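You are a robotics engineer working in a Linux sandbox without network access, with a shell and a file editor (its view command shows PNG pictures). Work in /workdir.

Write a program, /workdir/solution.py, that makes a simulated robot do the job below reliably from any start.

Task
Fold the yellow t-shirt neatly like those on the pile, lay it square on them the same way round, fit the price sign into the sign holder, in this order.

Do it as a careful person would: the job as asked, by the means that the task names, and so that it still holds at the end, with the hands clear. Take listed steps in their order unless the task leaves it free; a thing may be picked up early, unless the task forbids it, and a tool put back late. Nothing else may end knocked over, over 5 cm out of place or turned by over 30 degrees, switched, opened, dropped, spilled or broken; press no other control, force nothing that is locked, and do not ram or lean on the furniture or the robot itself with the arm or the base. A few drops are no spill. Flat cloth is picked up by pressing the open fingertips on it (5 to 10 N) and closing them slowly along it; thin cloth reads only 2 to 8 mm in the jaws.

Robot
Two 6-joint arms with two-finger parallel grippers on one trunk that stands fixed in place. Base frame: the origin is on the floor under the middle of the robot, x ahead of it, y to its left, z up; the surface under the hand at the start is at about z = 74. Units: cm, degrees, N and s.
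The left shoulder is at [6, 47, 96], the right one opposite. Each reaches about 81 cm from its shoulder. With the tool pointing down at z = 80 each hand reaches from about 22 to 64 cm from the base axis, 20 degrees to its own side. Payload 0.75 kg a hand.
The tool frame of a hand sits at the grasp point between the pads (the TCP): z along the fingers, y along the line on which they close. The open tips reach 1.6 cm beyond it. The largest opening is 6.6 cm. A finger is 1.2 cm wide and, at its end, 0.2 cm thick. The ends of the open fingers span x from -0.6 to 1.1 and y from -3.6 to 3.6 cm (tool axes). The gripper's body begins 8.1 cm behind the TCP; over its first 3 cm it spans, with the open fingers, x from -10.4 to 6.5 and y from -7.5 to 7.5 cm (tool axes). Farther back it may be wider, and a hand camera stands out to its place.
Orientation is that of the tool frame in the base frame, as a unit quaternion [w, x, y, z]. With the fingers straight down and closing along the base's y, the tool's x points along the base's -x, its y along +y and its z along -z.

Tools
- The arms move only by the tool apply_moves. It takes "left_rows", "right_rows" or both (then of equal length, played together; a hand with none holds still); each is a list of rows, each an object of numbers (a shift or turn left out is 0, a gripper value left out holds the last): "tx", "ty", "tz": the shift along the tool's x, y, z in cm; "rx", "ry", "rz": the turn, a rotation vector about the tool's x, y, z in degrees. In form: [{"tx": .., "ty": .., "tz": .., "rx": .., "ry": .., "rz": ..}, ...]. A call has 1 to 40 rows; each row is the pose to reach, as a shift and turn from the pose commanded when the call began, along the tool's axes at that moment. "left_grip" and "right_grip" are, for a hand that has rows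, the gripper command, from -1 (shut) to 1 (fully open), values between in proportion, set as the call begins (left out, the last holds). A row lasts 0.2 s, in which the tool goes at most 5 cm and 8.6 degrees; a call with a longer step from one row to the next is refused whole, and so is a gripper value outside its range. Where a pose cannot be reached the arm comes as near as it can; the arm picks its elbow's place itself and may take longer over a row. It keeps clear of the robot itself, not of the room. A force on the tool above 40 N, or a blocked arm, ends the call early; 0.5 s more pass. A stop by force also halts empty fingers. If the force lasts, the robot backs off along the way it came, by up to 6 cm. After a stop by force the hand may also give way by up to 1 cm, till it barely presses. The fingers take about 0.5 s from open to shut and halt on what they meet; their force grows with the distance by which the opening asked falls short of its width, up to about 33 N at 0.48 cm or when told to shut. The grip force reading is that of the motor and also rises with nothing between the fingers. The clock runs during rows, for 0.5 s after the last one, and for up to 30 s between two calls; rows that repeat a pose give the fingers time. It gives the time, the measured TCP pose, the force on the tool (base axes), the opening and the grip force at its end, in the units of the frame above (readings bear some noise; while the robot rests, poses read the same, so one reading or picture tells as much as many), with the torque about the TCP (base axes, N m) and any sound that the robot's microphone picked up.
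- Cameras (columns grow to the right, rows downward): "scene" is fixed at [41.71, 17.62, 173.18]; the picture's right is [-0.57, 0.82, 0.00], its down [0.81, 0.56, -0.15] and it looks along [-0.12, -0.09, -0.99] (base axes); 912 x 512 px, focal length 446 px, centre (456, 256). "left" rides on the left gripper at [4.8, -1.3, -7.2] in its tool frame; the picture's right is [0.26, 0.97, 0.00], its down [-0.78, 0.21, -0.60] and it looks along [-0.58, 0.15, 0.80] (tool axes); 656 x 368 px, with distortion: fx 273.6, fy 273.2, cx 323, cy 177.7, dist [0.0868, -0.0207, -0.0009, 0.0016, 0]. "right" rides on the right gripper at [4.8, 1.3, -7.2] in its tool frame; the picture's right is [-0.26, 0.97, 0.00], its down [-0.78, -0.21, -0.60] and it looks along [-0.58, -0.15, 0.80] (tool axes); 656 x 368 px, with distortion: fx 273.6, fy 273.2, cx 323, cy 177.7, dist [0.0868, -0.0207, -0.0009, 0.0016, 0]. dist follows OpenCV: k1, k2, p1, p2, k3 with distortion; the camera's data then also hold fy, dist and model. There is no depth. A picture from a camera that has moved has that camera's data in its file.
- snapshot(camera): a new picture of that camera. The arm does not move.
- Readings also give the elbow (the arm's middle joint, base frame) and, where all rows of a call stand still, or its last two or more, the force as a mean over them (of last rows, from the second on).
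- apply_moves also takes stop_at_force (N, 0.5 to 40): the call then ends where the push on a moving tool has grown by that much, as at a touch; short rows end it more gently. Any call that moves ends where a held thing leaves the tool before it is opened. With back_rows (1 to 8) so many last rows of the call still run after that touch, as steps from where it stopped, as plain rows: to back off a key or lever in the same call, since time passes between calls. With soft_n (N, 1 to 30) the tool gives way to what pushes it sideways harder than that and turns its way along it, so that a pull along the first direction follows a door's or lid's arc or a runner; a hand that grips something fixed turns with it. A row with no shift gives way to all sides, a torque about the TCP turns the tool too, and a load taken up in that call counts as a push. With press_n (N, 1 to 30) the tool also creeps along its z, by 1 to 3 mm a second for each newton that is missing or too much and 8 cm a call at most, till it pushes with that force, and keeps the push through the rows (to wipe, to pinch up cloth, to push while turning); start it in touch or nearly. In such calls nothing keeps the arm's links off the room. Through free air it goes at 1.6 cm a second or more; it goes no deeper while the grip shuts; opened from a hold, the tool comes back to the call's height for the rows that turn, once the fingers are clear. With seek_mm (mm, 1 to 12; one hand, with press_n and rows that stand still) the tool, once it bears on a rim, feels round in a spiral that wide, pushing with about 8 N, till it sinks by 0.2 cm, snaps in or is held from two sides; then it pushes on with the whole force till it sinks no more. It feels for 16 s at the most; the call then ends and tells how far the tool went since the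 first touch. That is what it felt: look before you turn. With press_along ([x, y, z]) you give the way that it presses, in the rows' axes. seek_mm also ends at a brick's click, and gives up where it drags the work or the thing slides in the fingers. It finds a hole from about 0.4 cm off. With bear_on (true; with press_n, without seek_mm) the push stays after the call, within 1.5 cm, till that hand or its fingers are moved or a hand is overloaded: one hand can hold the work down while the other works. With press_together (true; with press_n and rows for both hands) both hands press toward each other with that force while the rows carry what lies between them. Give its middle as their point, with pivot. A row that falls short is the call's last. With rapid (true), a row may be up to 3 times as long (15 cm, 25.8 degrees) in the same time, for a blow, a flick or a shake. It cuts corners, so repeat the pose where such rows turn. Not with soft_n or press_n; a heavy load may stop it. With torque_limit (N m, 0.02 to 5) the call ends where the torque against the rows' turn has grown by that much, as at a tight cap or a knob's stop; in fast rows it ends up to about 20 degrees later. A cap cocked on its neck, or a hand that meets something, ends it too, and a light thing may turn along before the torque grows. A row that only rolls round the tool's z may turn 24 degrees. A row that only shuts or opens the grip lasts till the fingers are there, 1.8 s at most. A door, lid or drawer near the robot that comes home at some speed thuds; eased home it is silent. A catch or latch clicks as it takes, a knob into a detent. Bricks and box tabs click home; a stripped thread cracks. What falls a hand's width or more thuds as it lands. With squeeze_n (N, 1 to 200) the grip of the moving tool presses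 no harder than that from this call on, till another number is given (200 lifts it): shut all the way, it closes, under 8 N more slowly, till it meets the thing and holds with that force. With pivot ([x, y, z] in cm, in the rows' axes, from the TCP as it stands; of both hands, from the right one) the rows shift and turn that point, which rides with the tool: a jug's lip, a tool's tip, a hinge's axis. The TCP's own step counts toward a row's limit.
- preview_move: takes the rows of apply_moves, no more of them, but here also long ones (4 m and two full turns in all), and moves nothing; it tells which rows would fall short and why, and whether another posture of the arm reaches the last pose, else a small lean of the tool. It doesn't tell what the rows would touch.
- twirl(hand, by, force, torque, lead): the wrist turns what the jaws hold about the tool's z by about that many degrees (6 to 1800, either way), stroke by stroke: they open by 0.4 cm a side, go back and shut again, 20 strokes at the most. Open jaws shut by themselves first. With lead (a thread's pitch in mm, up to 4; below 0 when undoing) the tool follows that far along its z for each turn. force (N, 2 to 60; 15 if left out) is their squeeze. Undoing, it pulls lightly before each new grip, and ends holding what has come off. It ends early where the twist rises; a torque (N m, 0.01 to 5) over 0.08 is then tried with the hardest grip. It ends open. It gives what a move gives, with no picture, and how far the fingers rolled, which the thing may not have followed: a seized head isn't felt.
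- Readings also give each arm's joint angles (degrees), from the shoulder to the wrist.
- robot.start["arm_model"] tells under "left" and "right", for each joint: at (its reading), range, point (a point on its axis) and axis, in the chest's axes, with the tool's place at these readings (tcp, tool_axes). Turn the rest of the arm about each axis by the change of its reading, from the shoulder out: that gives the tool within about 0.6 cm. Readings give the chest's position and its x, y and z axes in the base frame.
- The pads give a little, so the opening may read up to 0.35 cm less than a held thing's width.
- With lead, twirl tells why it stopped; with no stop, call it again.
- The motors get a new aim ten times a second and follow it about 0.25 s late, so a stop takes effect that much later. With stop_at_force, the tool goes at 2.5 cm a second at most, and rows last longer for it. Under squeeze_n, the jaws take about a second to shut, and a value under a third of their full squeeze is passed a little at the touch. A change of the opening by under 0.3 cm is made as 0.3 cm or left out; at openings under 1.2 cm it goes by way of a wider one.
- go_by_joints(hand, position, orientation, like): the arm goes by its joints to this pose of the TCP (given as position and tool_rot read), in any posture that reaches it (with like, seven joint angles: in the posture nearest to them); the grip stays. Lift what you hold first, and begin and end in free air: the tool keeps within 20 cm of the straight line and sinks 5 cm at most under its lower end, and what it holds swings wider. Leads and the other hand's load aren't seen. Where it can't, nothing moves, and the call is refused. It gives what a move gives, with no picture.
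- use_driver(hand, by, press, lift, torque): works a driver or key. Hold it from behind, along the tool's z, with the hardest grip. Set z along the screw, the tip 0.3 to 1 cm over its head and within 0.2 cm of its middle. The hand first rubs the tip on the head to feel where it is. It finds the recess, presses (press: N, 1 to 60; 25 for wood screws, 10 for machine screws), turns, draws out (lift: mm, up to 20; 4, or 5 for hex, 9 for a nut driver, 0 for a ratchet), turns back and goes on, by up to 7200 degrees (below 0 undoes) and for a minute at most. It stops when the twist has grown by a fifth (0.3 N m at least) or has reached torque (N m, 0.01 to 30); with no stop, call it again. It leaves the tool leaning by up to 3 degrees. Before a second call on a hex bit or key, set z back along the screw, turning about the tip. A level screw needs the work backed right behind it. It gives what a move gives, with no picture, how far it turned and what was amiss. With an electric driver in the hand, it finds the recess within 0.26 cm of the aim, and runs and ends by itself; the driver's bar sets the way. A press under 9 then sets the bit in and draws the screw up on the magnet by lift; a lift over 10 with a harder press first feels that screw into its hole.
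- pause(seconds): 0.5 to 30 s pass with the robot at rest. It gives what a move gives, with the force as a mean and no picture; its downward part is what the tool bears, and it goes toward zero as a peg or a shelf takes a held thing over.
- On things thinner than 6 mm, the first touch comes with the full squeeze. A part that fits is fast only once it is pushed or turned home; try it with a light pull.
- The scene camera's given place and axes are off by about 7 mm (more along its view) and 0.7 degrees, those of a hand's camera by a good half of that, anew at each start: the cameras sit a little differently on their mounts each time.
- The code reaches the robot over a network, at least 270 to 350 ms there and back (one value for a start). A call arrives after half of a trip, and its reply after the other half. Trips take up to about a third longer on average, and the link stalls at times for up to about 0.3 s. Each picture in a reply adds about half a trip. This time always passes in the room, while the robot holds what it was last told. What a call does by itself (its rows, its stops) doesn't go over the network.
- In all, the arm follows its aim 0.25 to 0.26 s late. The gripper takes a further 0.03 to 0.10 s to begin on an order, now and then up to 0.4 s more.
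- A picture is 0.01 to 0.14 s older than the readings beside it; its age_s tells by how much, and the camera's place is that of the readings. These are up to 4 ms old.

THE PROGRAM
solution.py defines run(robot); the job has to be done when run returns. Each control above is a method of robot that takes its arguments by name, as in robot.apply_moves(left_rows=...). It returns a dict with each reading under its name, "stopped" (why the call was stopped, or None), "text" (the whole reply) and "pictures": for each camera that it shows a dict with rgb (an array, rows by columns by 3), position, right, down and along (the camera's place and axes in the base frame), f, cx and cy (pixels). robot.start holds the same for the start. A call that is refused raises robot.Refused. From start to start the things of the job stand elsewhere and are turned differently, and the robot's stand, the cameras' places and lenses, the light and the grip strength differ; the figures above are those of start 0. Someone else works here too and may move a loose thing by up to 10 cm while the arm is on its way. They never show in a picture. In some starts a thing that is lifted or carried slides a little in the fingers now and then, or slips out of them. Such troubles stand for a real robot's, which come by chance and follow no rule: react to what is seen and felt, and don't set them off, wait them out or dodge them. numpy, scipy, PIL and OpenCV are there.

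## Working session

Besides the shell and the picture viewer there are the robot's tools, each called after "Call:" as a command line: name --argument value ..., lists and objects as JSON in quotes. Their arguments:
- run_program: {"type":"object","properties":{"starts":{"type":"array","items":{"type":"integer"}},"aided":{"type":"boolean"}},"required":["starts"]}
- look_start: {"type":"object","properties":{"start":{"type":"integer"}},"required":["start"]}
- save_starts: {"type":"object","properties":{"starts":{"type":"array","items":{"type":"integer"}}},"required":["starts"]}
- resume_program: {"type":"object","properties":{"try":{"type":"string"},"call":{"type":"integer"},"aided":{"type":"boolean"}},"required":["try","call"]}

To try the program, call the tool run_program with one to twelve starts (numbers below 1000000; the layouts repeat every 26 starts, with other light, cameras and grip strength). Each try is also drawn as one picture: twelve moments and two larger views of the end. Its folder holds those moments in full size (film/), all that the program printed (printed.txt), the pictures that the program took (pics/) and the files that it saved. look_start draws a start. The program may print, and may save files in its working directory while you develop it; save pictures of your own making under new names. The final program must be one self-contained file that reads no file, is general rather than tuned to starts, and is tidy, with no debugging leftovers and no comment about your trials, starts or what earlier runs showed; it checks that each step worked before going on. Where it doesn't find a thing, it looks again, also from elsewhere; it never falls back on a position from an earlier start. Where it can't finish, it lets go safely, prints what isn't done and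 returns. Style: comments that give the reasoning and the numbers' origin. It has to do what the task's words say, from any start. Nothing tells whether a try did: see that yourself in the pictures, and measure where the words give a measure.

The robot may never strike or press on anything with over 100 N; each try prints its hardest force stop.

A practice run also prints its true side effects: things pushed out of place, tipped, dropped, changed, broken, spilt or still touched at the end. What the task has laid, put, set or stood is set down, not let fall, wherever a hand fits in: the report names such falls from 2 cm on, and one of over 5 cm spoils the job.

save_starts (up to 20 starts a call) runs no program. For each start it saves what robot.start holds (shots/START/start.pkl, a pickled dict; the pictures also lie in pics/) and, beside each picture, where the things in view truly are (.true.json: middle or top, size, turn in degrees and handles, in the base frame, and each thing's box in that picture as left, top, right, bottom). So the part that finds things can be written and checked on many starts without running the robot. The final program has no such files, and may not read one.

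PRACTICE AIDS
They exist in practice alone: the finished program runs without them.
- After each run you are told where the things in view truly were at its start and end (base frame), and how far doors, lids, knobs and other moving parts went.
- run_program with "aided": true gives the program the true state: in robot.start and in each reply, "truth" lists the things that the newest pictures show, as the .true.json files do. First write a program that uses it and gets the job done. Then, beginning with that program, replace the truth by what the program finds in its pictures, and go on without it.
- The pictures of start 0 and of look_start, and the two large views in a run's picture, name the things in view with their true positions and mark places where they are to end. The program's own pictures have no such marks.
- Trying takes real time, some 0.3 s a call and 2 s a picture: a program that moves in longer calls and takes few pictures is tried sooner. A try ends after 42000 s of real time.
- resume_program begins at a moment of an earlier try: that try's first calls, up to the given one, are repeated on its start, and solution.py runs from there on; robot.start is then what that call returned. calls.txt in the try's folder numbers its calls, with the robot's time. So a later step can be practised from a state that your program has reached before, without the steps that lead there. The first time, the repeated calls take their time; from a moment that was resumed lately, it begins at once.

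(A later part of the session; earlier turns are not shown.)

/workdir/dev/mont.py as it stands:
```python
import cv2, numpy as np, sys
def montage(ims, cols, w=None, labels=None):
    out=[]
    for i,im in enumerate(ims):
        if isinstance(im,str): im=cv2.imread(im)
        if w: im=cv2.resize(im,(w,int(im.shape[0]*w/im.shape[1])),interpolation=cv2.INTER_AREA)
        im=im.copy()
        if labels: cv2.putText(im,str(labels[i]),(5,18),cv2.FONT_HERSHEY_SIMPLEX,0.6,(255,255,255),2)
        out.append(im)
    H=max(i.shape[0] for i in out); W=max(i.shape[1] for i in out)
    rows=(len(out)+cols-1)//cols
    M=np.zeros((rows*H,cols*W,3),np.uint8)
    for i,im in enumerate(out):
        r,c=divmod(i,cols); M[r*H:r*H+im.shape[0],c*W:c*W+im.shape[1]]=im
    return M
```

```bash
cd /workdir && diff /tmp/src_037/p5.py src/p5.py; diff /tmp/src_037/p1.py src/p1.py; cat dev/pk.py dev/dq.py; sed -n 275,292p src/p5.py
```

```text
139a140
>         shift = shift + 0.6 * unit(shift)         # the soft arm ends about that short
152c153
<         for count in range(6):
---
>         for count in range(5):
165c166,168
<         raise Trouble("the pile does not come within reach")
---
>         # Stretched arms still lay the shirt well up to a cost of about 20.
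>         if room.lay_cost(room.pile.origin, room.pile.heading) > 25:
>             raise Trouble("the pile does not come within reach")
167,168c170,171
<     def return_pile(self):
<         """Push the pile home by its lowest shirt; pressing on top would only shift the new one."""
---
>     def push_pile(self):
>         """Push the pile homeward by its lowest shirt; pressing on top would only shift the new one."""
170c173
<         if self.home.near(room.pile, *MAY_STAY):
---
>         if self.home.near(room.pile, *MAY_STAY) or room.push_home(self.home) is None:
192c195,198
<         if not self.home.near(room.pile, 4.5, 28):
---
> 
>     def return_pile(self):
>         self.push_pile()
>         if not self.home.near(self.room.pile, 4.5, 28):
311a318
>             self.peek()  #DEV
337,339c344,345
<     def spread(self):
<         """Hang the shirt by its sleeves' ends, shake it out and lay it down face up."""
<         arms, room = self.arms, self.room
---
>     def lift_heap(self):
>         """Take the heap by both sleeves' ends, and draw them out of it."""
341c347
<             spots = self.place_heap(room.pile)
---
>             spots = self.place_heap(self.room.pile)
354,356c360,383
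<         _, hem = room.flat_place()
<         log('FLAT PLAN', hem)  #DEV
<         middle = Place(hem(*SPREAD_FROM), hem.heading)
---
> 
>     def lift_sleeves(self, hem):
>         """Take the shirt up again by its sleeves, where they were laid. Gives half the hands' span."""
>         room, spots = self.room, {}
>         for hand, side in SIDES.items():
>             sleeve = hem.to_base(combinations(np.arange(23, 35, 0.5), SPREAD_FROM[1] + side * np.arange(14, SLEEVE - 0.5, 0.5), [TABLE]))
> 
>             def end(view):
>                 # Well within the cloth, as far out as there is room for a pinch, and near the hands' line.
>                 solid = np.all([view.sample("cloth", sleeve + way(heading)) > 0.5 for heading in range(0, 360, 60)], 0)
>                 points = sleeve[solid & (room.pinch_room(hand, sleeve) > -2)]
>                 own = hem.to_own(points)
>                 return points[(side * own[:, 1] - 0.2 * np.abs(own[:, 0] - 28.5)).argmax()] if len(points) > 8 else None
> 
>             spots[hand] = self.find(f"shirt's {hand} sleeve", end, sleeve.mean(0))
>         log('SLEEVES', *[hem.to_own(spot) for spot in spots.values()])  #DEV
>         self.hover(spots)
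>         self.pinch({hand: Grip(spots[hand], hem.heading + 90, 4, -0.6 * side * hem.left) for hand, side in SIDES.items()})
>         self.carry({hand: [carrying(hand, at(spot, 96), 15)] for hand, spot in spots.items()}, step=3)
>         return np.linalg.norm(spots["left"] - spots["right"]) / 2
> 
>     def shake_out(self, hem, half_span):
>         """Shake the shirt out as it hangs by its sleeves, and lay it down face up, its hem there."""
>         arms, room, middle = self.arms, self.room, Place(hem(*SPREAD_FROM), hem.heading)
359c386
<             points = {hand: [middle(ahead, SLEEVE * side, z) for ahead, z in path] for hand, side in SIDES.items()}
---
>             points = {hand: [middle(ahead, half_span * side, z) for ahead, z in path] for hand, side in SIDES.items()}
366d392
<         self.hang(middle, 'first')  #DEV
371d396
<         return Place(hem(HALF), hem.heading)
373,375c398,400
<     def double(self, line):
<         """Lift the shirt by its side seams, at that line across it, and lay it down doubled."""
<         room = self.room
---
>     def over_seams(self, line):
>         """Bring the hands over the side seams of the shirt that should lie at about that line.
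>         Gives the line as it is seen; None if the shirt doesn't lie flat."""
379c404
<                 raise Trouble("the shirt does not lie spread out")
---
>                 break
381,382c406
<             # The left hand creeps ahead by 0.5 cm as it presses.
<             spots = {"left": line(-0.5, SEAM), "right": line(0, -SEAM)}
---
>             spots = {hand: line(0, SEAM * side) for hand, side in SIDES.items()}
390c414,434
<                 break
---
>                 return line
>         return None
> 
>     def spread(self):
>         """Spread the shirt out, anew if it doesn't come to lie flat. Gives the line for its cross fold."""
>         self.lift_heap()
>         _, hem = self.room.flat_place()
>         log('FLAT PLAN', hem)  #DEV
>         for count in range(3):
>             self.shake_out(hem, self.lift_sleeves(hem) if count else SLEEVE)
>             line = self.over_seams(Place(hem(HALF), hem.heading))
>             if count < self.redo: continue  #DEV
>             if line:
>                 return line
>         raise Trouble("the shirt does not lie spread out")
> 
>     def double(self, line):
>         """Lift the shirt by its side seams, at that line across it, and lay it down doubled."""
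>         room = self.room
>         # The left hand creeps ahead by 0.5 cm as it presses.
>         spots = {"left": line(-0.5, SEAM), "right": line(0, -SEAM)}
393c437
<         log('DOUBLED PLAN', fold)  #DEV
---
>         log('DOUBLED PLAN', fold, room.pile)  #DEV
427,428c471,472
<     def lay(self, fold):
<         """Hang the doubled shirt from its right crease and lay it on the pile in a Z."""
---
>     def take_crease(self, fold):
>         """Pinch the doubled shirt at both ends of its right crease. Gives the spots and the hands' headings."""
433a478,479
>             neck = Place(fold(NECK), fold.heading)
>             neck = find_collar(self.last_view, neck, PILE_TOP + 1.4) or neck
436c482
<             spots = {"right": fold(FAR_PINCH, -CREASE), "left": fold(near, -CREASE)}
---
>             spots = {"right": neck(FAR_PINCH - NECK, -CREASE), "left": fold(near, -CREASE)}
441c487,488
<         far = Grip(spots["right"], fold.heading + 30, 6.6, -fold.ahead, 35, 5)
---
>         # The other one keeps 1 cm clear of the collar, which it would drag along.
>         far = Grip(spots["right"], fold.heading + 33, 5.4, -fold.ahead, 35, 6)
444,445c491,492
<         log('HELD AT', *[fold.to_own(self.arms.tip(hand)) for hand in HANDS])  #DEV
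<         for ahead, left in ((0.5, -0.7), (-0.9, -1.2), (1.2, -1)):
---
>         log('HELD AT', *[fold.to_own(self.arms.tip(hand)) for hand in HANDS], *[pile.to_own(self.arms.tip(hand)) for hand in HANDS], headings)  #DEV
>         for ahead, left in ((0.5, -0.5), (-0.9, -1), (1.2, -0.8)):
449c496
<             headings.update(self.pinch({"right": far._replace(spot=fold(FAR_PINCH + ahead, left - CREASE))}))
---
>             headings.update(self.pinch({"right": far._replace(spot=far.spot + ahead * fold.ahead + left * fold.left)}))
450a498,502
>         return spots, headings
> 
>     def lay(self, spots, headings, skews):
>         """Hang the doubled shirt from its right crease and lay it on the pile in a Z."""
>         pile = self.room.pile
454c506,507
<             return carrying(hand, point, 35 if hand == "right" else 50, headings[hand] - bearing(hand, point))
---
>             lean = Rot.from_rotvec(way(headings[hand] + skews[hand] - 90) * (35 if hand == "right" else 50), degrees=True)
>             return leaned(hand, carrying(hand, point)[0], lean * aim(headings[hand]))
459,460c512,514
<             return [{hand: pile(pile.to_own(spots[hand])[0] + 0.6 * higher, left, PILE_TOP + z + higher * (hand == "left"))
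<                      for hand in HANDS} for left, z in path for higher in [np.clip((z - 2) / 4, 0, 2.2)]]
---
>             return [{hand: pile(pile.to_own(spots[hand])[0] + 1.8 * high, left + 0.4 * high * (hand == "left"),
>                                 PILE_TOP + z + 2.2 * high * (hand == "left")) for hand in HANDS}
>                     for left, z in path for high in [ramp(z, 2, 10.8)]]
463c517
<         self.carry({hand: [pose(hand, stage[hand]) for stage in stages((-1, 25), (-5.4, 40))] for hand in HANDS}, step=3.5, hold=2)
---
>         self.carry({hand: [pose(hand, stage[hand]) for stage in stages((-1, 25), (-4.8, 40.5))] for hand in HANDS}, step=3.5, hold=2)
465,467c519,520
<         self.lead(stages((-5.4, 36), (-5.4, 31.5), (-2.2, 27), (2.1, 22.7), (6.6, 18.2), (10.6, 13.2), (10.6, 13.2),
<                          (7.9, 12), (3.9, 9.5), (-2.8, 4.8), (-5.3, 2.9), (-5.3, 2.9)), pose)
<         self.leave_fold(-pile.left)
---
>         self.lead(stages((-4.8, 36.5), (-4.8, 32), (-1.6, 27.6), (2.7, 23.3), (7.2, 18.8), (11.2, 13.8), (11.2, 13.8),
>                          (8.3, 12.6), (4, 10), (-3.6, 5), (-6.3, 2.9), (-6.3, 2.9)), pose)
478c531
<         self.lay(self.double(self.spread()))
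---
>         self.finish(*self.take_crease(self.double(self.spread())))
36,37c36,37
< CREASE = 7.8                    # from the middle to the long folds, which bulge by 1.7 cm more
< NEAR_PINCH, FAR_PINCH = 2.0, 19.7   # from the cross fold to the left and the right hand's pinch
---
> CREASE = 8.4                    # from the middle to the long folds, which bulge by 1 cm more
> NEAR_PINCH, FAR_PINCH = 2.0, 19.8   # from the cross fold to the left and the right hand's pinch
39c39
< DOUBLED = (-11.2, CREASE - 4.5)  # its fold's middle on the pile: both pinches have the pile under them
---
> DOUBLED = (-11.2, CREASE - 4.7)  # its fold's middle on the pile: both pinches have the pile under them
"""pk.py run "starts" [pattern] [scale]: bare pile and packet in the pile's frame, calibrated camera"""
import sys,glob,re,json,numpy as np,cv2; sys.path.insert(0,'/workdir/dev')
from mont import montage
src=''.join(open(f'/workdir/src/p{i}.py').read() for i in(1,2,3)); log=lambda *a:None; exec(src)
def load(f):
    p=json.load(open(f[:-4]+'.json')); p['rgb']=cv2.imread(f)[...,::-1].copy(); return p
def nums(s): return [float(x) for x in re.findall(r'-?\d+\.?\d*(?:e[-+]?\d+)?',s)]
def shots(d):
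    fs=sorted(glob.glob(d+'/pics/*_scene.png')); lines=open(d+'/log.txt').read().split('\n')
    cnt=np.cumsum([bool(re.match(r'  snap \d+ scene',l)) for l in lines]); off=len(fs)-1-cnt[-1]
    c=nums(next(l for l in lines if l.startswith('CAL'))); err=(np.array(c[1:4]),Rot.from_rotvec(c[4:7],degrees=True))
    def get(pat,k=0,dd=0):
        hits=[i for i,l in enumerate(lines) if re.search(pat,l)]
        if not hits or k>=len(hits): return None
        p=load(fs[cnt[hits[k]]+off+dd]); v=View(p,*err); v.rgb=p['rgb']; return v
    return lines,get
def rect(v,P,z,s,R=(16,16)):
    g=np.stack(np.meshgrid(np.arange(R[0],-R[0],-1/s),np.arange(R[1],-R[1],-1/s),z,indexing='ij'),-1)[:,:,0]
    uv=v.project(P.to_base(g)).astype(np.float32); im=cv2.remap(v.rgb,uv[...,0],uv[...,1],cv2.INTER_CUBIC)[...,::-1].copy()
    for m,c in((0,(255,255,255)),(2.5,(0,0,255))):
        cv2.rectangle(im,(int((R[1]-9.45-m)*s),int((R[0]-11.45-m)*s)),(int((R[1]+9.45+m)*s),int((R[0]+11.45+m)*s)),c,1)
    return im
def pile_of(lines):
    l=next(l for l in lines if l.startswith('DOUBLED PLAN')); q=nums(l); F=Place(vec(q[0],q[1],0),q[2]); return Place(vec(q[3],q[4],0),q[5]) if len(q)>3 else Place(F(11.2,-3.3),q[2])
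if __name__=='__main__':
    run=sys.argv[1]; pat=sys.argv[3] if len(sys.argv)>3 else '^STATE laid'; s=float(sys.argv[4]) if len(sys.argv)>4 else 11; L=[]
    for n in sys.argv[2].split():
        lines,get=shots(f'/workdir/runs/{run}_start{n}')
        try: P=pile_of(lines)
        except StopIteration: continue
        for p in pat.split(';'):
            v=get(p)
            if v: L.append((rect(v,P,77.5 if 'FLAT' in p else 79.8,s,(16,23 if 'DOUBLED' in p else 16)),n))
    cv2.imwrite('/workdir/view/a.jpg',montage([a for a,_ in L],int(sys.argv[5]) if len(sys.argv)>5 else 6,None,[b for _,b in L]))
import sys,glob,re,pickle; sys.path.insert(0,'/workdir/dev')
from pk import *
def quad(P,t):
    c=P.to_own(np.array(t['corners']))[:,:2]; return c[np.argsort(np.arctan2(c[:,1],c[:,0]))]
f=lambda a:' '.join('%5.1f'%x for x in np.ravel(a))
for run in sys.argv[1:]:
  for d in sorted(glob.glob(f'/workdir/runs/{run}_start*')):
    lines=open(d+'/log.txt').read().split('\n'); S={s['n']:s for s in pickle.load(open(d+'/snaps.pkl','rb'))}
    try: P=pile_of(lines); i=next(i for i,l in enumerate(lines) if l.startswith('HELD AT'))
    except StopIteration: continue
    def snap(i0,step):
        while 0<=i0<len(lines):
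            m=re.match(r'  snap (\d+) scene',lines[i0])
            if m and 'yellow t-shirt' in S[int(m[1])]['truth']: return S[int(m[1])]['truth']['yellow t-shirt'][0]
            i0+=step
    D=snap(i,-1); j=next((j for j,l in enumerate(lines) if l.startswith(('HELD0','STATE laid'))),None)
    if j is None: continue
    K=snap(j,-1); own=lambda t:P.to_own(np.array(t['own_corners']+[t['neck']]))[:,:2]
    o=own(D); k=own(K); q=quad(P,K); Hm=own(snap(next(j for j,l in enumerate(lines) if l.startswith('HEM')),-1))
    print(run,d.split('start')[1].rjust(3),'D hemL',f(o[0]),'hemR',f(o[1]),'slL',f(o[3]),'neck',f(o[4]),'q',f(quad(P,D)[[0,3]]),'| K NL',f(q[3]),'FL',f(q[2]),'NR',f(q[0][0]),'neck',f(k[4]),'hemL',f(k[0][0]),'slL',f(k[3][0]),sum(l.startswith('HEM') for l in lines),'%.1f'%nums(lines[i])[0],'%.0f'%P.heading)
            self.taken_at.update(poses)
            # After a miss the fingers try again farther in.
            grips = {hand: grip._replace(spot=grip.spot + 1.2 * grip.inward)
                     for hand, grip in grips.items() if arms.opening(hand) < HELD}
            if not grips:
                return headings
            arms.set_jaws({hand: grip.jaws for hand, grip in grips.items()})
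        raise Trouble("the fingers get no hold of the cloth")

    def shut_on_cloth(self, hand):
        """Jaws that meet cloth slowly halt at a few newtons; eased and shut anew, they grip fully."""
        arms = self.arms
        point, turn = arms.aimed[hand]
        arms.play({hand: [(point - 0.3 * UP, turn)]}, {hand: 0})
        out = [(arms.opening(hand), arms.reply[hand + "_grip_force"])]  #DEV
        for ease in (0.1, 0.1, 0.3):
            if arms.reply[hand + "_grip_force"] > 14:
                break
```

```bash
cd /workdir && cat src/p4.py; cat dev/un.py dev/sz.py
```

```text
# ---------------------------------------------------------------- planning

RUN_UP = 2.8                    # a push starts this far from the pile, clear of the shirt's edge


def offsets(heading, aheads, lefts):
    """Offsets in a thing's frame as an array that can be added to many origins at once."""
    points = [way(heading) * ahead + way(heading + 90) * left for ahead in aheads for left in lefts]
    return np.reshape(points, (len(points), -1, 3))


def rotated(points, headings):
    return way(headings) * points[..., :1] + way(headings + 90) * points[..., 1:2]


def follow(pile, contacts, shifts, inertia):
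    """The pile's origins and headings at five stages, as a point of it is moved by each shift.

    Moved off its middle it swings round; inertia (cm2) tells how little, as measured.
    """
    headings, stages = np.full(len(shifts), pile.heading), []
    for share in np.linspace(0.2, 1, 5):
        levers = rotated(contacts, headings)
        headings = headings + np.degrees(np.cross(levers, shifts / 5)[:, 2] / (inertia + np.sum(levers ** 2, 1)))
        stages.append((pile.to_base(contacts) + shifts * share - rotated(contacts, headings), headings))
    return stages


class Stroke(NamedTuple):
    """A straight move of one hand that takes the pile along, to that place."""
    hand: str
    start: np.ndarray
    shift: np.ndarray
    heading: float
    pile: Place


class Room:
    """The table and what stands on it: tells where the shirt can be laid and pinched."""
    GRID = np.stack(np.meshgrid(np.arange(20.0, 72), np.arange(-25.0, 52), 0.0, indexing="ij"), -1).reshape(-1, 3)

    def __init__(self, view, holder, sign, pile):
        self.holder, self.sign, self.pile = holder, sign, pile
        table = table_top(view)
        self.edge = Chart.POINTS[table][:, 0].min()
        self.unseen = ~view.sees(Chart.POINTS + UP * TABLE)
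        self.off_table = ~table & ~self.unseen
        cloth = ndimage.binary_dilation(ndimage.binary_fill_holes(Chart.of(view, "cloth", TABLE) > 0.5), iterations=8)
        clutter = table & ~cloth & (Chart.of(view, "table", TABLE) < 0.3) & (self.to_pile(Chart.POINTS) > 2)
        clutter &= (self.to_holder(Chart.POINTS) > 3) & (self.to_sign(Chart.POINTS) > 4)
        clutter = ndimage.binary_opening(clutter, iterations=5)
        self.gaps = ndimage.distance_transform_edt(~clutter) * Chart.STEP if clutter.any() else np.full(table.shape, 99.0)

    def with_things(self, **places):
        room = copy.copy(self)
        vars(room).update(places)
        return room

    def to_pile(self, points):
        return self.pile.outside(points, PILE_LONG, PILE_WIDE)

    def to_holder(self, points):
        return self.holder.outside(points, HOLDER_LONG, HOLDER_WIDE)

    def to_sign(self, points):
        return np.linalg.norm((points - self.sign.origin)[..., :2], axis=-1) - SIGN_WIDE / 2

    def to_clutter(self, points):
        return Chart.read(self.gaps, points)

    def height(self, points, margin=0.0):
        """The top of whatever is at these points, or within the margin of them."""
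        return np.select([self.to_clutter(points) <= margin, self.to_sign(points) < margin,
                          self.to_pile(points) < margin, self.to_holder(points) < margin],
                         [TABLE + 10, TABLE + SIGN_HIGH, PILE_TOP, HOLDER_TOP], TABLE)

    def pinch_room(self, hand, points):
        """The room to spare (cm) for a pinch at these points; below 0 there is none."""
        surface = np.where(self.to_pile(points) < 0, PILE_TOP, TABLE)
        out = distance(hand, points)
        back = (SHOULDER[hand] - points) * vec(1, 1, 0) / out[..., None]
        best = -9.0
        for tilt in (0, 20, 30, 40, 47):
            sin, cos = np.sin(np.radians(tilt)), np.cos(np.radians(tilt))
            z = surface + TIP * cos + 0.5 * sin
            spare = reach(z, tilt) + TIP * sin - out - 1.3
            for behind in (8.1, 11.1):            # the gripper's body, 6.5 cm deep, must clear things
                under = points + back * ((behind + TIP) * sin + 6.5 * cos)
                spare = np.where(z + behind * cos - 6.5 * sin < self.height(under, 2.5) + 1, -9, spare)
            best = np.maximum(best, spare)
        return np.minimum.reduce([best, np.abs(self.to_pile(points)) - 3.5, self.to_holder(points) - 4.5,
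                                  self.to_sign(points) - 8, self.to_clutter(points) - 6,
                                  points[..., 0] - self.edge - 3, out - 24])

    def heap_place(self):
        """Where the heap's right sleeve should be pinched, with the heap to the left of it."""
        body = self.GRID + offsets(0, (-7, 7), (7, 14, 21))
        spare = np.minimum.reduce([self.pinch_room("right", self.GRID), self.pinch_room("left", self.GRID + way(80) * 21),
                                   self.to_pile(self.GRID) - 3.5, self.to_pile(body).min(0),
                                   self.to_holder(body).min(0), body[..., 0].min(0) - self.edge])
        cost = np.linalg.norm(self.GRID - vec(self.edge + 12, 14, 0), axis=1) - 5 * np.minimum(spare, 3)
        return self.GRID[(cost + 30 * Chart.read(self.unseen, body).mean(0)).argmin()]

    def flat_place(self):
        """The cost of the best place for the spread shirt, and that place: the middle of its hem."""
        right_room = np.minimum(self.pinch_room("right", self.GRID), self.to_pile(self.GRID) - 3.5)
        seams, right_room, options = self.GRID[right_room > -2], right_room[right_room > -2], []
        for heading in range(-75, 21, 5):
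            u, v = way(heading), way(heading + 90)
            hem = seams + v * SEAM - u * HALF
            hands = hem + u * SPREAD_FROM[0] + v * SPREAD_FROM[1]
            body = hem + offsets(heading, (0, 7, 14, 22), (-16, -8, 0, 8, 16))
            overhang = self.edge - body[..., 0].min(0)
            spare = np.minimum.reduce([
                right_room, self.pinch_room("left", seams + 2 * SEAM * v), self.to_pile(body).min(0) - 1,
                self.to_holder(body).min(0) - 1, 8 - overhang, hem[:, 0] - self.edge - 3, body[..., 0].min(0) - 22,
                self.to_clutter(hem + offsets(heading, (0, 16, 32), (-20, 0, 20))).min(0) - 2,
                self.to_sign(hands + offsets(heading, (22, 31), (-SLEEVE, -10, 0))).min(0) - 7,
                reach(108) - 1 - distance("right", hands - 3 * u - SLEEVE * v),
                reach(82) - distance("left", hands + 30 * u + SLEEVE * v)])
            cost = (-3 * np.minimum(spare, 2.5) - 10 * np.minimum(spare, 0) + 0.5 * np.maximum(overhang, 0) + 3 * np.maximum(overhang - 3, 0)
                    + 6 * Chart.read(self.unseen, body).mean(0) + abs(heading) / 30)
            options.append((cost.min(), heading, Place(hem[cost.argmin()], heading)))
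        return min(options)[::2]

    def doubled_cost(self):
        """How near the doubled shirt comes to other things as it is laid on the pile."""
        swept = Place(self.pile(*DOUBLED), self.pile.heading).to_base(combinations((-2, 8, 16, 24), range(-24, 25, 4), [0]))
        return 3 * max(3 - self.to_sign(swept).min(), 0) + max(1 - self.to_clutter(swept).min(), 0)

    @staticmethod
    def lay_cost(origins, headings):
        """How ill the hands would reach a pile at these places, to lay the shirt on it."""
        def spare(hand, ahead, left, longest):
            return longest - distance(hand, origins + rotated(vec(DOUBLED[0] + ahead, left), headings))

        spares = [spare("left", TRAIL, DOUBLED[1] + SEAM, reach(101)), spare("right", TRAIL, DOUBLED[1] - SEAM, reach(104))]
        for hand, along in (("right", FAR_PINCH), ("left", NEAR_PINCH)):
            spares += [spare(hand, along, -6.5, reach(83, 55)), spare(hand, along, 9.6, reach(94)), spare(hand, along, -6, reach(115))]
        # An arm that comes along the crease is in the other hand's way.
        crossing = bearing("right", origins + rotated(vec(6, -CREASE), headings)) - headings
        least = np.minimum.reduce(spares)
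        return np.maximum(1.5 - least, 0) + 6 * np.maximum(-least, 0) + np.maximum(22 - crossing, 0) ** 2 / 20

    def keeps_clear(self, stages):
        """Whether the pile passes these stages without meeting anything or leaving the table."""
        def gaps(origins, headings):
            rim = origins + np.vstack([offsets(headings, np.linspace(-11.4, 11.4, 9), (-9.4, 9.4)),
                                       offsets(headings, (-11.4, 11.4), np.linspace(-7, 7, 7))])
            return np.minimum.reduce([self.to_holder(rim), self.to_sign(rim) - 2, self.to_clutter(rim) - 1]).min(0)

        least = min(0.6, gaps(self.pile.origin, self.pile.heading)[0])
        origins, headings = stages[-1]
        on_table = ~Chart.read(self.off_table, origins + offsets(headings, (-8, 8), (-6, 6))).any(0)
        return on_table & np.all([gaps(*stage) >= least for stage in stages], 0)

    def push_home(self, home):
        """The push on a side of the pile that brings it nearest to its home, or None.

        The fingers slide along a side with little friction, so pushes are square to it and short.
        """
        normals, asides, lengths = combinations((0, -90, 90), np.arange(-7, 7.1, 1), range(2, 8)).T
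        inward, levers = self.pile.heading + normals, way(normals + 90) * asides[:, None]
        starts = self.pile.to_base(levers - way(normals) * vec(PILE_LONG, PILE_WIDE, 0) / 2)
        shifts = way(inward) * lengths[:, None]
        stages = follow(self.pile, levers, shifts, 75)
        origins, headings = stages[-1]
        misses = np.hypot(np.linalg.norm(origins - home.origin, axis=1), wrap(headings - home.heading) / 6)
        free, options = self.keeps_clear(stages), []
        for hand in HANDS:
            # The gripper's body clears the packet if it points at the side to within 35 degrees.
            tool = inward + np.clip(wrap(bearing(hand, starts) - inward), -35, 35)
            behind = starts - RUN_UP * way(inward) - way(tool) * vec(0, 2, 5, 9)[:, None, None]
            good = free & (distance(hand, starts + shifts - 15 * way(tool)) < 57.5) & (np.abs(wrap(tool - bearing(hand, starts))) < 45)
            good &= (self.to_holder(behind[:2]).min(0) > 1.8) & (self.to_sign(behind).min(0) > 5) & (self.to_clutter(behind).min(0) > 6)
            cost = np.where(good, misses + np.abs(asides) / 10, np.inf)
            k = cost.argmin()
            options.append((cost[k], Stroke(hand, starts[k], shifts[k], tool[k], Place(origins[k], headings[k]))))
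        cost, stroke = min(options, key=lambda option: option[0])
        return stroke if cost < np.hypot(*home.gap(self.pile) / vec(1, 6)) - 0.3 else None

    def return_cost(self, home):
        """Grows with the number of pushes that take the pile home from here."""
        room = self
        for count in range(5):
            if home.near(room.pile, *MAY_STAY):
                return 1.2 * count
            stroke = room.push_home(home)
            if stroke is None:
                break
            room = room.with_things(pile=stroke.pile)
        return 8 if home.near(room.pile, 4.2, 25) else 30

    def cost(self, home):
        """How hard the job is with the pile where it stands."""
        return self.lay_cost(self.pile.origin, self.pile.heading) + self.flat_place()[0] + self.doubled_cost() + self.return_cost(home)

    def plan(self, home, drags=2):
        """The cost of the best plan with up to so many drags of the pile, and its first drag or None."""
        table = combinations(range(-6, 7, 3), (-5, -2.5, 0, 2.5, 5), [0], np.arange(-18, 5, 1.5), np.arange(-21, 19, 1.5), [0])
        contacts, shifts = table[:, :3], table[:, 3:]
        stages, starts = follow(self.pile, contacts, shifts, 144), self.pile.to_base(contacts)
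        origins, headings = stages[-1]
        outs = np.array([np.maximum(distance(hand, starts), distance(hand, starts + shifts)) for hand in HANDS])
        away = np.maximum(np.linalg.norm(origins - home.origin, axis=1) / MAY_STAY[0], np.abs(wrap(headings - home.heading)) / MAY_STAY[1])
        effort = (2 + 0.2 * np.linalg.norm(shifts, axis=1) + 0.15 * np.linalg.norm(contacts, axis=1) + 1.5 * (away > 0.85)
                  + 2 * np.maximum(outs.min(0) - 72, 0) + 99 * (outs.min(0) > reach(PILE_TOP + TIP, 47) + 0.3) + 99 * ~self.keeps_clear(stages))
        costs, strokes = effort + self.lay_cost(origins, headings), []
        for _ in range(6):
            k = costs.argmin()
            hand = HANDS[outs[:, k].argmin()]
            strokes.append((effort[k], Stroke(hand, starts[k], shifts[k], bearing(hand, starts[k]), Place(origins[k], headings[k]))))
            costs[np.linalg.norm(origins - origins[k], axis=1) < 3] = np.inf
        plans = [(self.cost(home), None)] + [(cost + self.with_things(pile=stroke.pile).cost(home), stroke) for cost, stroke in strokes]
        if drags > 1 and min(plan[0] for plan in plans) > 12:
            plans += [(cost + self.with_things(pile=stroke.pile).plan(home, 1)[0], stroke) for cost, stroke in strokes]
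        return min(plans, key=lambda plan: plan[0])

    def ease(self, pose):
        """The room to spare (cm; 10 degrees count as 1) for the right hand in a pose near the table."""
        point, turn = pose
        spare, bend = posture("right", point, turn)
        body = point + turn.apply(combinations((-10.4, -2, 6.5), (-7.5, 0, 7.5), [-8.1]))
        tops = np.where(self.to_pile(body) < 1, STACK_TOP, self.with_things(sign=self.pile).height(body, 1))
        twist = wrap(heading_of(turn.apply([0, 1, 0])) - 90 - bearing("right", point))
        return min(spare - 0.5, (bend - 20) / 10, (114 - bend) / 10, (160 - abs(twist)) / 10,
                   distance("right", point - HAND * turn.apply(UP)) - 22, (body[:, 2] - tops).min() - 0.5)

    def sign_aside(self):
        """A place for the sign that is out of the way: at the table's edge, to the holder's right."""
        return Place(vec(self.edge + 4.5, self.holder.origin[1] - 12, 0), self.holder.heading)
"""un.py run "starts" what(flat,doubled,packet,end) [scale] [cols]: pictures of an unaided run in the pile's frame."""
import sys,glob,re,json,pickle,os,numpy as np,cv2; sys.path.insert(0,'/workdir/dev')
from mont import montage
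from pk import *
def V(f):
    p=load(f); v=View(p); v.rgb=p['rgb']; return v
def stages(d):
    if os.path.exists(d+'/un.pkl'): return pickle.load(open(d+'/un.pkl','rb'))
    fs=sorted(glob.glob(d+'/pics/*_scene.png')); num=[int(f.split('/')[-1][:3]) for f in fs]
    rights=[int(f.split('/')[-1][:3]) for f in glob.glob(d+'/pics/*_right.png')]
    gaps=[i for i in range(1,len(fs)) if num[i]-num[i-1]>=20 and not any(num[i-1]<r<num[i] for r in rights)]
    out={'end':fs[-1]}
    if gaps:
        g=gaps[0]; P=None
        for k in (g-2,g-3,g-1):
            P=find_pile(V(fs[k]))
            if P: break
        out.update(pile=(P.origin,P.heading),bare=fs[k],flat=fs[g])
        if len(gaps)>1: out['doubled']=fs[gaps[1]]
        if len(gaps)>2: out['packet']=fs[gaps[-1]]
    pickle.dump(out,open(d+'/un.pkl','wb')); return out
if __name__=='__main__':
    run=sys.argv[1]; s=float(sys.argv[4]) if len(sys.argv)>4 else 11; L=[]
    for n in sys.argv[2].split():
        S=stages(f'/workdir/runs/{run}_start{n}')
        for w in sys.argv[3].split(','):
            if w not in S or 'pile' not in S: continue
            P=Place(*S['pile']); v=V(S[w])
            if w=='flat': im=rect(v,Place(P(3,22),P.heading),74.5,s/2,(36,36))
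            else: im=rect(v,P,77.5 if w=='bare' else 79.8,s,(16,23 if w=='doubled' else 16))
            L.append((im,n))
    cv2.imwrite('/workdir/view/a.jpg',montage([a for a,_ in L],int(sys.argv[5]) if len(sys.argv)>5 else 6,None,[b for _,b in L]))
"""sz.py RUNS: outline sizes of the packet (and of the bare pile) from pictures"""
import sys; sys.path.insert(0,'/workdir/dev')
from un import *
def outline(v,P,z):
    g=np.stack(np.meshgrid(np.arange(-17,17,.1),np.arange(-16,16,.1),z,indexing='ij'),-1)[:,:,0]
    m=ndimage.binary_opening(ndimage.binary_fill_holes(v.sample('cloth',P.to_base(g))>.5),iterations=3)
    lab,_=ndimage.label(m); k=np.bincount(lab[100:240,100:220].ravel())[1:].argmax()+1
    return g[lab==k][:,:2]
def line(o):
    lo,hi=o.min(0),o.max(0); R=cv2.minAreaRect(o.astype(np.float32)); a=(R[2]+45)%90-45; d=sorted(R[1])
    cut=lambda x:o[np.abs(o[:,0]-x)<.3][:,1]
    return 'near %5.1f far %4.1f right %5.1f left %4.1f | L %.1f W %.1f | rect %.1f x %.1f turn %3.0f fill %.2f |'%(lo[0],hi[0],lo[1],hi[1],*(hi-lo),d[1],d[0],a,len(o)*.01/d[0]/d[1])+' '.join('%5.1f..%4.1f'%(cut(x).min(),cut(x).max()) for x in(-7.5,0,6.5) if len(cut(x)))
if __name__=='__main__':
  for run in sys.argv[1:]:
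    for d in sorted(glob.glob(f'/workdir/runs/{run}_start*'),key=lambda d:int(d.split('start')[1])):
        n=d.split('start')[1].rjust(3)
        if os.path.exists(d+'/log.txt'):
            lines,get=shots(d)
            try: P=pile_of(lines)
            except StopIteration: continue
            v=get('^STATE first') or get('^STATE laid')
        else:
            S=stages(d)
            if 'packet' not in S: continue
            P=Place(*S['pile']); v=V(S['packet'])
            if os.environ.get('BARE'): print(run,n,'bare',line(outline(V(S['bare']),P,77)))
        if v: print(run,n,line(outline(v,P,79.5)))
```

```bash
cd /workdir && ls runs | tr '\n' ' ' | tail -c 1500; echo; grep -n -A14 "^FLAT (" runs/039_start123/log.txt | cut -c1-260 | head -70
```

```text
29_start2 029_start23 029_start24 029_start4 029_start5 029_start9 030_start1 030_start12 030_start14 030_start15 030_start16 030_start19 030_start2 030_start24 030_start3 030_start4 030_start7 030_start9 031_start1 031_start11 031_start12 031_start14 031_start16 031_start19 031_start2 031_start24 031_start3 031_start6 031_start7 031_start9 032_start0 032_start13 032_start17 032_start18 032_start2 032_start20 032_start22 032_start23 032_start25 032_start5 032_start8 032_start9 033_start53 033_start55 033_start56 033_start58 033_start59 033_start62 033_start67 033_start70 033_start72 033_start74 033_start75 033_start77 034_start53 034_start55 034_start57 034_start60 034_start63 034_start65 034_start69 034_start70 034_start72 034_start73 034_start75 034_start77 035_start53 035_start54 035_start55 035_start61 035_start64 035_start65 035_start66 035_start68 035_start70 035_start71 035_start73 035_start77 036_start53 036_start54 036_start55 036_start60 036_start68 036_start70 036_start79 036_start80 036_start81 036_start86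 036_start91 036_start94 037_start104 037_start105 037_start106 037_start107 037_start112 037_start117 037_start120 037_start121 037_start122 037_start123 037_start127 037_start129 038_start104 038_start107 038_start112 038_start117 038_start120 038_start122 038_start123 038_start127 038_start129 038_start135 039_start104 039_start107 039_start112 039_start117 039_start120 039_start121 039_start122 039_start123 039_start125 039_start127 039_start129 039_start135 
108:FLAT (56.6 15.9 h-50.0) (44.1 29.8 h-55.7) 0.59 0.47766298 1.0 [22.89  1.48 24.05  3.13]
109-   FIND PILE (55.0 -8.3 h4.4) 1.0 0.66731054
110-[85 hover t=171.9 w=1331] l [66.2 21.5 92. ] e[-0.2  0.3 -1. ] F[-8  3 -1] o4.0 g0.1 q[38  1 66  0] | r [43.9  5.7 91.9] e[-0.1 -0.3 -1.1] F[-6 -7 -2] o4.03 g0.0 q[32  3 72  0] 
111-  snap 86 scene ('own', [[55.7, 40.9, 74.2], [30.7, 23.9, 74.8], [41.3, -4.2, 74.1], [77.8, 20.1, 76.1]], [57.6, 14.3, 74.2], 78.5) ([56.0, -8.5], 4.0) ([55.9, -8.1], 2.0)
112-DISTURBED 0.0
113-[87 pinch t=175.1 w=1335] l [65.  21.5 77.6] e[-0.3  0.3 -0.6] F[-2  2  1] o3.5 g0.0 q[ 46 -38  57  78] | r [43.5  5.4 77.9] e[-0.1 -0.2 -0.4] F[1 2 1] o3.52 g0.0 q[42 -6 58 26] 
114-[88 pinch t=176.6 w=1348] l [65.3 21.3 76. ] e[-0.2  0.3  0. ] F[-6  5  7] o3.48 g0.1 q[ 44 -39  56  79] | r [43.6  5.5 76.2] e[-0.1 -0.3  0. ] F[-6 -7  7] o3.52 g0.3 q[42 -6 56 26] 
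115-[89 pinch t=178.4 w=1376] l [65.4 21.2 76. ] e[-0.1  0.2  0. ] F[-6  4  6] o3.48 g0.1 q[ 44 -39  56  79] 
116-[90 pinch t=180.5 w=1408] l [65.5 21.  76. ] e[ 0.1 -0.2 -0. ] F[-2  1  7] o1.3 g0.0 q[ 43 -39  56  79] 
117-[91 shut_on_cloth t=182.1 w=1433] l [65.6 20.9 75.9] e[ 0.1 -0.1  0.2] F[ 2 -2 11] o0.0 g19.6 q[ 43 -39  56  79] 
118-GRIP left [(0.0, 19.6)]
119-[92 pinch t=183.9 w=1462] r [43.6  5.6 76.2] e[-0.1 -0.2  0. ] F[-4 -6  8] o3.55 g0.1 q[41 -6 56 26] 
120-[93 pinch t=185.5 w=1492] r [43.9  5.6 76.2] e[0.2 0.  0. ] F[-2 -3  7] o1.15 g1.0 q[40 -6 56 26] 
121-[94 shut_on_cloth t=187.0 w=1515] r [44.   5.8 76.2] e[0.1 0.2 0.3] F[ 1  3 13] o0.38 g8.0 q[40 -6 56 26] 
122-[95 shut_on_cloth t=188.6 w=1540] r [44.   5.9 76.2] e[0.1 0.3 0.3] F[ 1  0 12] o0.5 g1.4 q[41 -6 55 26] 
```

```bash
cd /workdir && cat dev/dv.py dev/fl.py dev/ed.py; python3 dev/dq.py 038 039
```

```text
"""dv.py "run:start ...": doubled state in the estimated fold frame with the pinch marks"""
import sys; sys.path.insert(0,'/workdir/dev')
from pk import *
def doubled(a):
    run,n=a.split(':'); lines,get=shots(f'/workdir/runs/{run}_start{n}')
    H=[l for l in lines if l.startswith('DOUBLED (')]
    if not H: return None
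    q=nums(H[-1]); i=lines.index(H[-1]); t=nums([l for l in lines[:i] if "'own'" in l][-1].split("'own'")[1])
    return get(r'^DOUBLED \(',len(H)-1),Place(vec(q[3],q[4],0),q[5]),pile_of(lines),np.reshape(t[:15],(5,3))
def draw(v,F,s,z=79.4,A=(27,-4),B=(25,-21)):
    g=np.stack(np.meshgrid(np.arange(A[0],A[1],-1/s),np.arange(B[0],B[1],-1/s),z,indexing='ij'),-1)[:,:,0]
    uv=v.project(F.to_base(g)).astype(np.float32); im=cv2.remap(v.rgb,uv[...,0],uv[...,1],cv2.INTER_CUBIC)[...,::-1].copy()
    return im,lambda p:(int((B[0]-F.to_own(p)[1])*s),int((A[0]-F.to_own(p)[0])*s))
if __name__=='__main__':
    L=[]; s=float(sys.argv[2]) if len(sys.argv)>2 else 11
    for a in sys.argv[1].split():
        r=doubled(a)
        if not r: continue
        v,F,P,t=r; im,px=draw(v,F,s)
        c=F(19.7,-7.8); w=way(F.heading+120)*3.3; cv2.line(im,px(c-w),px(c+w),(0,0,255),1)
        c=F(2,-7.8); w=way(F.heading+75)*2; cv2.line(im,px(c-w),px(c+w),(0,0,255),1)
        cv2.polylines(im,[np.array([px(P(*b)) for b in box(22.9,18.9)])],True,(255,255,255),1)
        cv2.line(im,px(F(0,0)),px(F(21.8,0)),(255,0,0),1); cv2.circle(im,px(t[4]),3,(255,0,255),-1)
        L.append((im,a))
    cv2.imwrite('/workdir/view/a.jpg',montage([a for a,_ in L],int(sys.argv[3]) if len(sys.argv)>3 else 4,None,[b for _,b in L]))
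"""fl.py run "starts": the spread shirt in its own frame"""
import sys; sys.path.insert(0,'/workdir/dev')
from pk import *
run=sys.argv[1]; L=[]; s=7
for n in sys.argv[2].split():
    lines,get=shots(f'/workdir/runs/{run}_start{n}')
    for k,l in enumerate([l for l in lines if l.startswith('FLAT (')]):
        q=nums(l); P=Place(vec(q[3],q[4],0),q[5]); v=get(r'^FLAT \(',k)
        g=np.stack(np.meshgrid(np.arange(47,-5,-1/s),np.arange(28,-28,-1/s),74.3,indexing='ij'),-1)[:,:,0]
        uv=v.project(P.to_base(g)).astype(np.float32); im=cv2.remap(v.rgb,uv[...,0],uv[...,1],cv2.INTER_CUBIC)[...,::-1].copy()
        cv2.rectangle(im,(int(12.5*s),int(4.3*s)),(int(43.5*s),int(47*s)),(255,255,255),1); cv2.line(im,(0,int(24.65*s)),(56*s,int(24.65*s)),(0,0,255),1)
        L.append((im,n))
cv2.imwrite('/workdir/view/a.jpg',montage([a for a,_ in L],int(sys.argv[3]) if len(sys.argv)>3 else 4,None,[b for _,b in L]))
def P(f): return f if '/' in f else f'/workdir/src/{f}.py'
def sub(f,a,b,n=1):
    f=P(f); s=open(f).read(); assert s.count(a)>=1,(f,a[:50]); open(f,'w').write(s.replace(a,b,n))
def between(f,a,b,new):
    f=P(f); s=open(f).read(); i=s.index(a); j=s.index(b,i) if b else len(s); open(f,'w').write(s[:i]+new+s[j:])
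038 104 D hemL   7.5  15.0 hemR   9.8 -11.1 slL  -3.0  20.3 neck   8.2   4.7 q -11.3 -11.9 -11.5  18.9 | K NL -11.3   7.8 FL  10.5   8.5 NR -10.6 neck   8.9   1.2 hemL   9.0 slL  -0.9 1 3.0 5
038 107 D hemL   4.5  16.2 hemR   9.6 -10.3 slL  -1.7  20.8 neck   7.6   5.8 q -11.7 -11.0 -11.4  19.4 | K NL -13.0   7.7 FL   9.5   8.5 NR -11.2 neck   7.7   1.1 hemL   8.3 slL  -4.1 1 4.2 6
038 112 D hemL   7.9  19.2 hemR   9.3 -11.3 slL   0.4  24.1 neck   9.8   4.4 q -11.2 -11.5 -11.8  19.0 | K NL -12.9   9.8 FL   7.3   9.5 NR  -9.2 neck   9.4   1.7 hemL   6.0 slL  -3.2 1 2.8 10
038 117 D hemL   6.8  12.3 hemR   9.7  -9.9 slL   0.7  20.9 neck  10.5   1.6 q -11.2 -12.1 -10.2  16.7 | K NL  -9.9   6.3 FL  10.1   8.8 NR -10.2 neck  10.1  -0.5 hemL   8.7 slL   1.1 1 2.3 -11
038 120 D hemL   8.0  18.2 hemR   9.3 -11.0 slL   2.3  23.2 neck   9.7   2.5 q  -8.1 -15.3 -11.4  18.0 | K NL -13.2   8.3 FL   7.6   8.6 NR -10.5 neck   9.4   0.8 hemL   5.2 slL  -0.1 1 2.4 0
038 123 D hemL   6.5   9.7 hemR   9.0  -8.9 slL   2.3  22.6 neck  10.4   2.6 q -11.7  -9.8 -10.0  18.5 | K NL  -9.1   8.2 FL  12.2   6.2 NR -10.7 neck  11.2  -1.3 hemL   8.3 slL  -0.8 1 3.1 8
038 127 D hemL   8.9  16.3 hemR   9.7  -9.4 slL   0.9  20.9 neck   8.3   2.5 q -11.3 -12.0 -10.6  17.0 | K NL -11.5   9.2 FL  11.5   8.6 NR -10.2 neck   9.2   1.4 hemL   9.4 slL  -1.2 1 3.3 -1
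038 129 D hemL   7.3  17.4 hemR  10.0 -11.0 slL  -1.5  22.2 neck   8.0   4.8 q -11.6 -11.9 -11.9  17.7 | K NL -11.5  10.1 FL   9.7  10.2 NR  -9.7 neck   9.6   1.5 hemL   9.0 slL  -0.8 2 3.2 12
038 135 D hemL   4.8  17.6 hemR   8.9 -11.4 slL   0.8  24.4 neck   8.7   3.1 q -11.9 -11.7 -11.6  18.2 | K NL -12.7   7.2 FL   7.8  10.2 NR -10.8 neck   8.4  -0.5 hemL   7.8 slL   0.2 1 2.3 -5
039 107 D hemL   8.1  19.2 hemR   9.8 -10.2 slL  -2.4  22.2 neck   9.0   4.5 q -11.1 -11.5 -11.5  19.1 | K NL -12.6   8.0 FL   8.8   7.9 NR -10.2 neck   8.8   0.6 hemL   5.8 slL  -2.7 1 3.5 7
039 112 D hemL   8.1  19.9 hemR   9.1 -10.3 slL  -0.0  27.3 neck   9.3   5.8 q -11.4 -10.7  -8.8  23.7 | K NL -13.4   7.4 FL   8.2  10.1 NR  -9.1 neck   9.0   1.3 hemL   7.5 slL  -2.9 2 2.7 10
039 117 D hemL   7.8  20.3 hemR  10.3 -10.1 slL   1.1  23.0 neck   8.9   3.7 q -11.2 -11.6 -11.5  19.2 | K NL -11.3   6.5 FL   8.3   9.4 NR  -9.9 neck   8.8  -1.4 hemL   8.1 slL  -1.3 2 2.4 -12
039 120 D hemL   6.1  11.8 hemR   8.8 -10.7 slL   2.7  22.5 neck  10.8   3.3 q -10.6 -11.1  -9.8  18.9 | K NL  -9.1   7.1 FL  12.0   8.9 NR -10.0 neck  11.9  -1.1 hemL  11.3 slL   4.1 3 2.4 0
039 121 D hemL   7.6  17.5 hemR   8.8 -10.3 slL  -0.4  20.4 neck   9.1   2.8 q -11.8 -11.7 -11.7  17.5 | K NL -11.7  10.3 FL   8.9  10.7 NR -10.2 neck   9.0   1.2 hemL   8.3 slL  -2.1 3 2.5 -7
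039 122 D hemL   8.9  17.7 hemR   9.4 -10.9 slL   2.0  19.1 neck   8.2   2.9 q  -9.5 -14.4 -11.1  17.4 | K NL  -9.6  11.5 FL  10.7   9.9 NR -10.6 neck   8.9  -0.2 hemL   9.9 slL   1.3 1 3.5 2
039 123 D hemL   5.1  10.3 hemR  10.1  -9.1 slL   1.0  22.5 neck   8.9   2.9 q -11.5 -10.9  -9.3  16.8 | K NL -11.9   8.5 FL  11.9   7.8 NR -10.8 neck  10.3  -0.6 hemL   7.7 slL  -1.7 1 3.7 6
039 125 D hemL   8.9  19.0 hemR   9.1 -11.2 slL   0.7  26.1 neck   9.4   3.8 q -11.7 -11.1 -10.7  19.1 | K NL -13.5   8.8 FL   6.7  10.2 NR -11.2 neck   8.9  -0.8 hemL   5.8 slL  -0.1 2 2.3 -6
039 127 D hemL   8.3  18.3 hemR   9.9  -9.8 slL   2.3  20.6 neck   8.4   4.3 q -11.2 -11.9 -11.1  17.0 | K NL -12.0   8.5 FL   9.9  10.8 NR  -9.8 neck   8.9   0.9 hemL   9.3 slL   1.9 1 2.9 -3
039 135 D hemL   7.9  18.7 hemR  10.1  -9.8 slL  -2.3  23.1 neck   9.8   3.8 q -10.7 -10.8 -11.3  17.3 | K NL  -8.6   9.7 FL   7.9  10.1 NR -11.4 neck  10.9  -0.0 hemL   6.6 slL  -2.3 1 2.2 -5
```

```bash
cd /workdir && python3 dev/dv.py "039:107 039:112 039:117 039:120 039:121 039:122 039:123 039:125 039:127 039:129 039:135 038:117" 10 4 && cp view/a.jpg view/b.jpg && python3 dev/pk.py 039 "107 112 117 120 121 122 123 125 127 129 135" "^STATE laid" 11 6
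```

```text
(no output)
```

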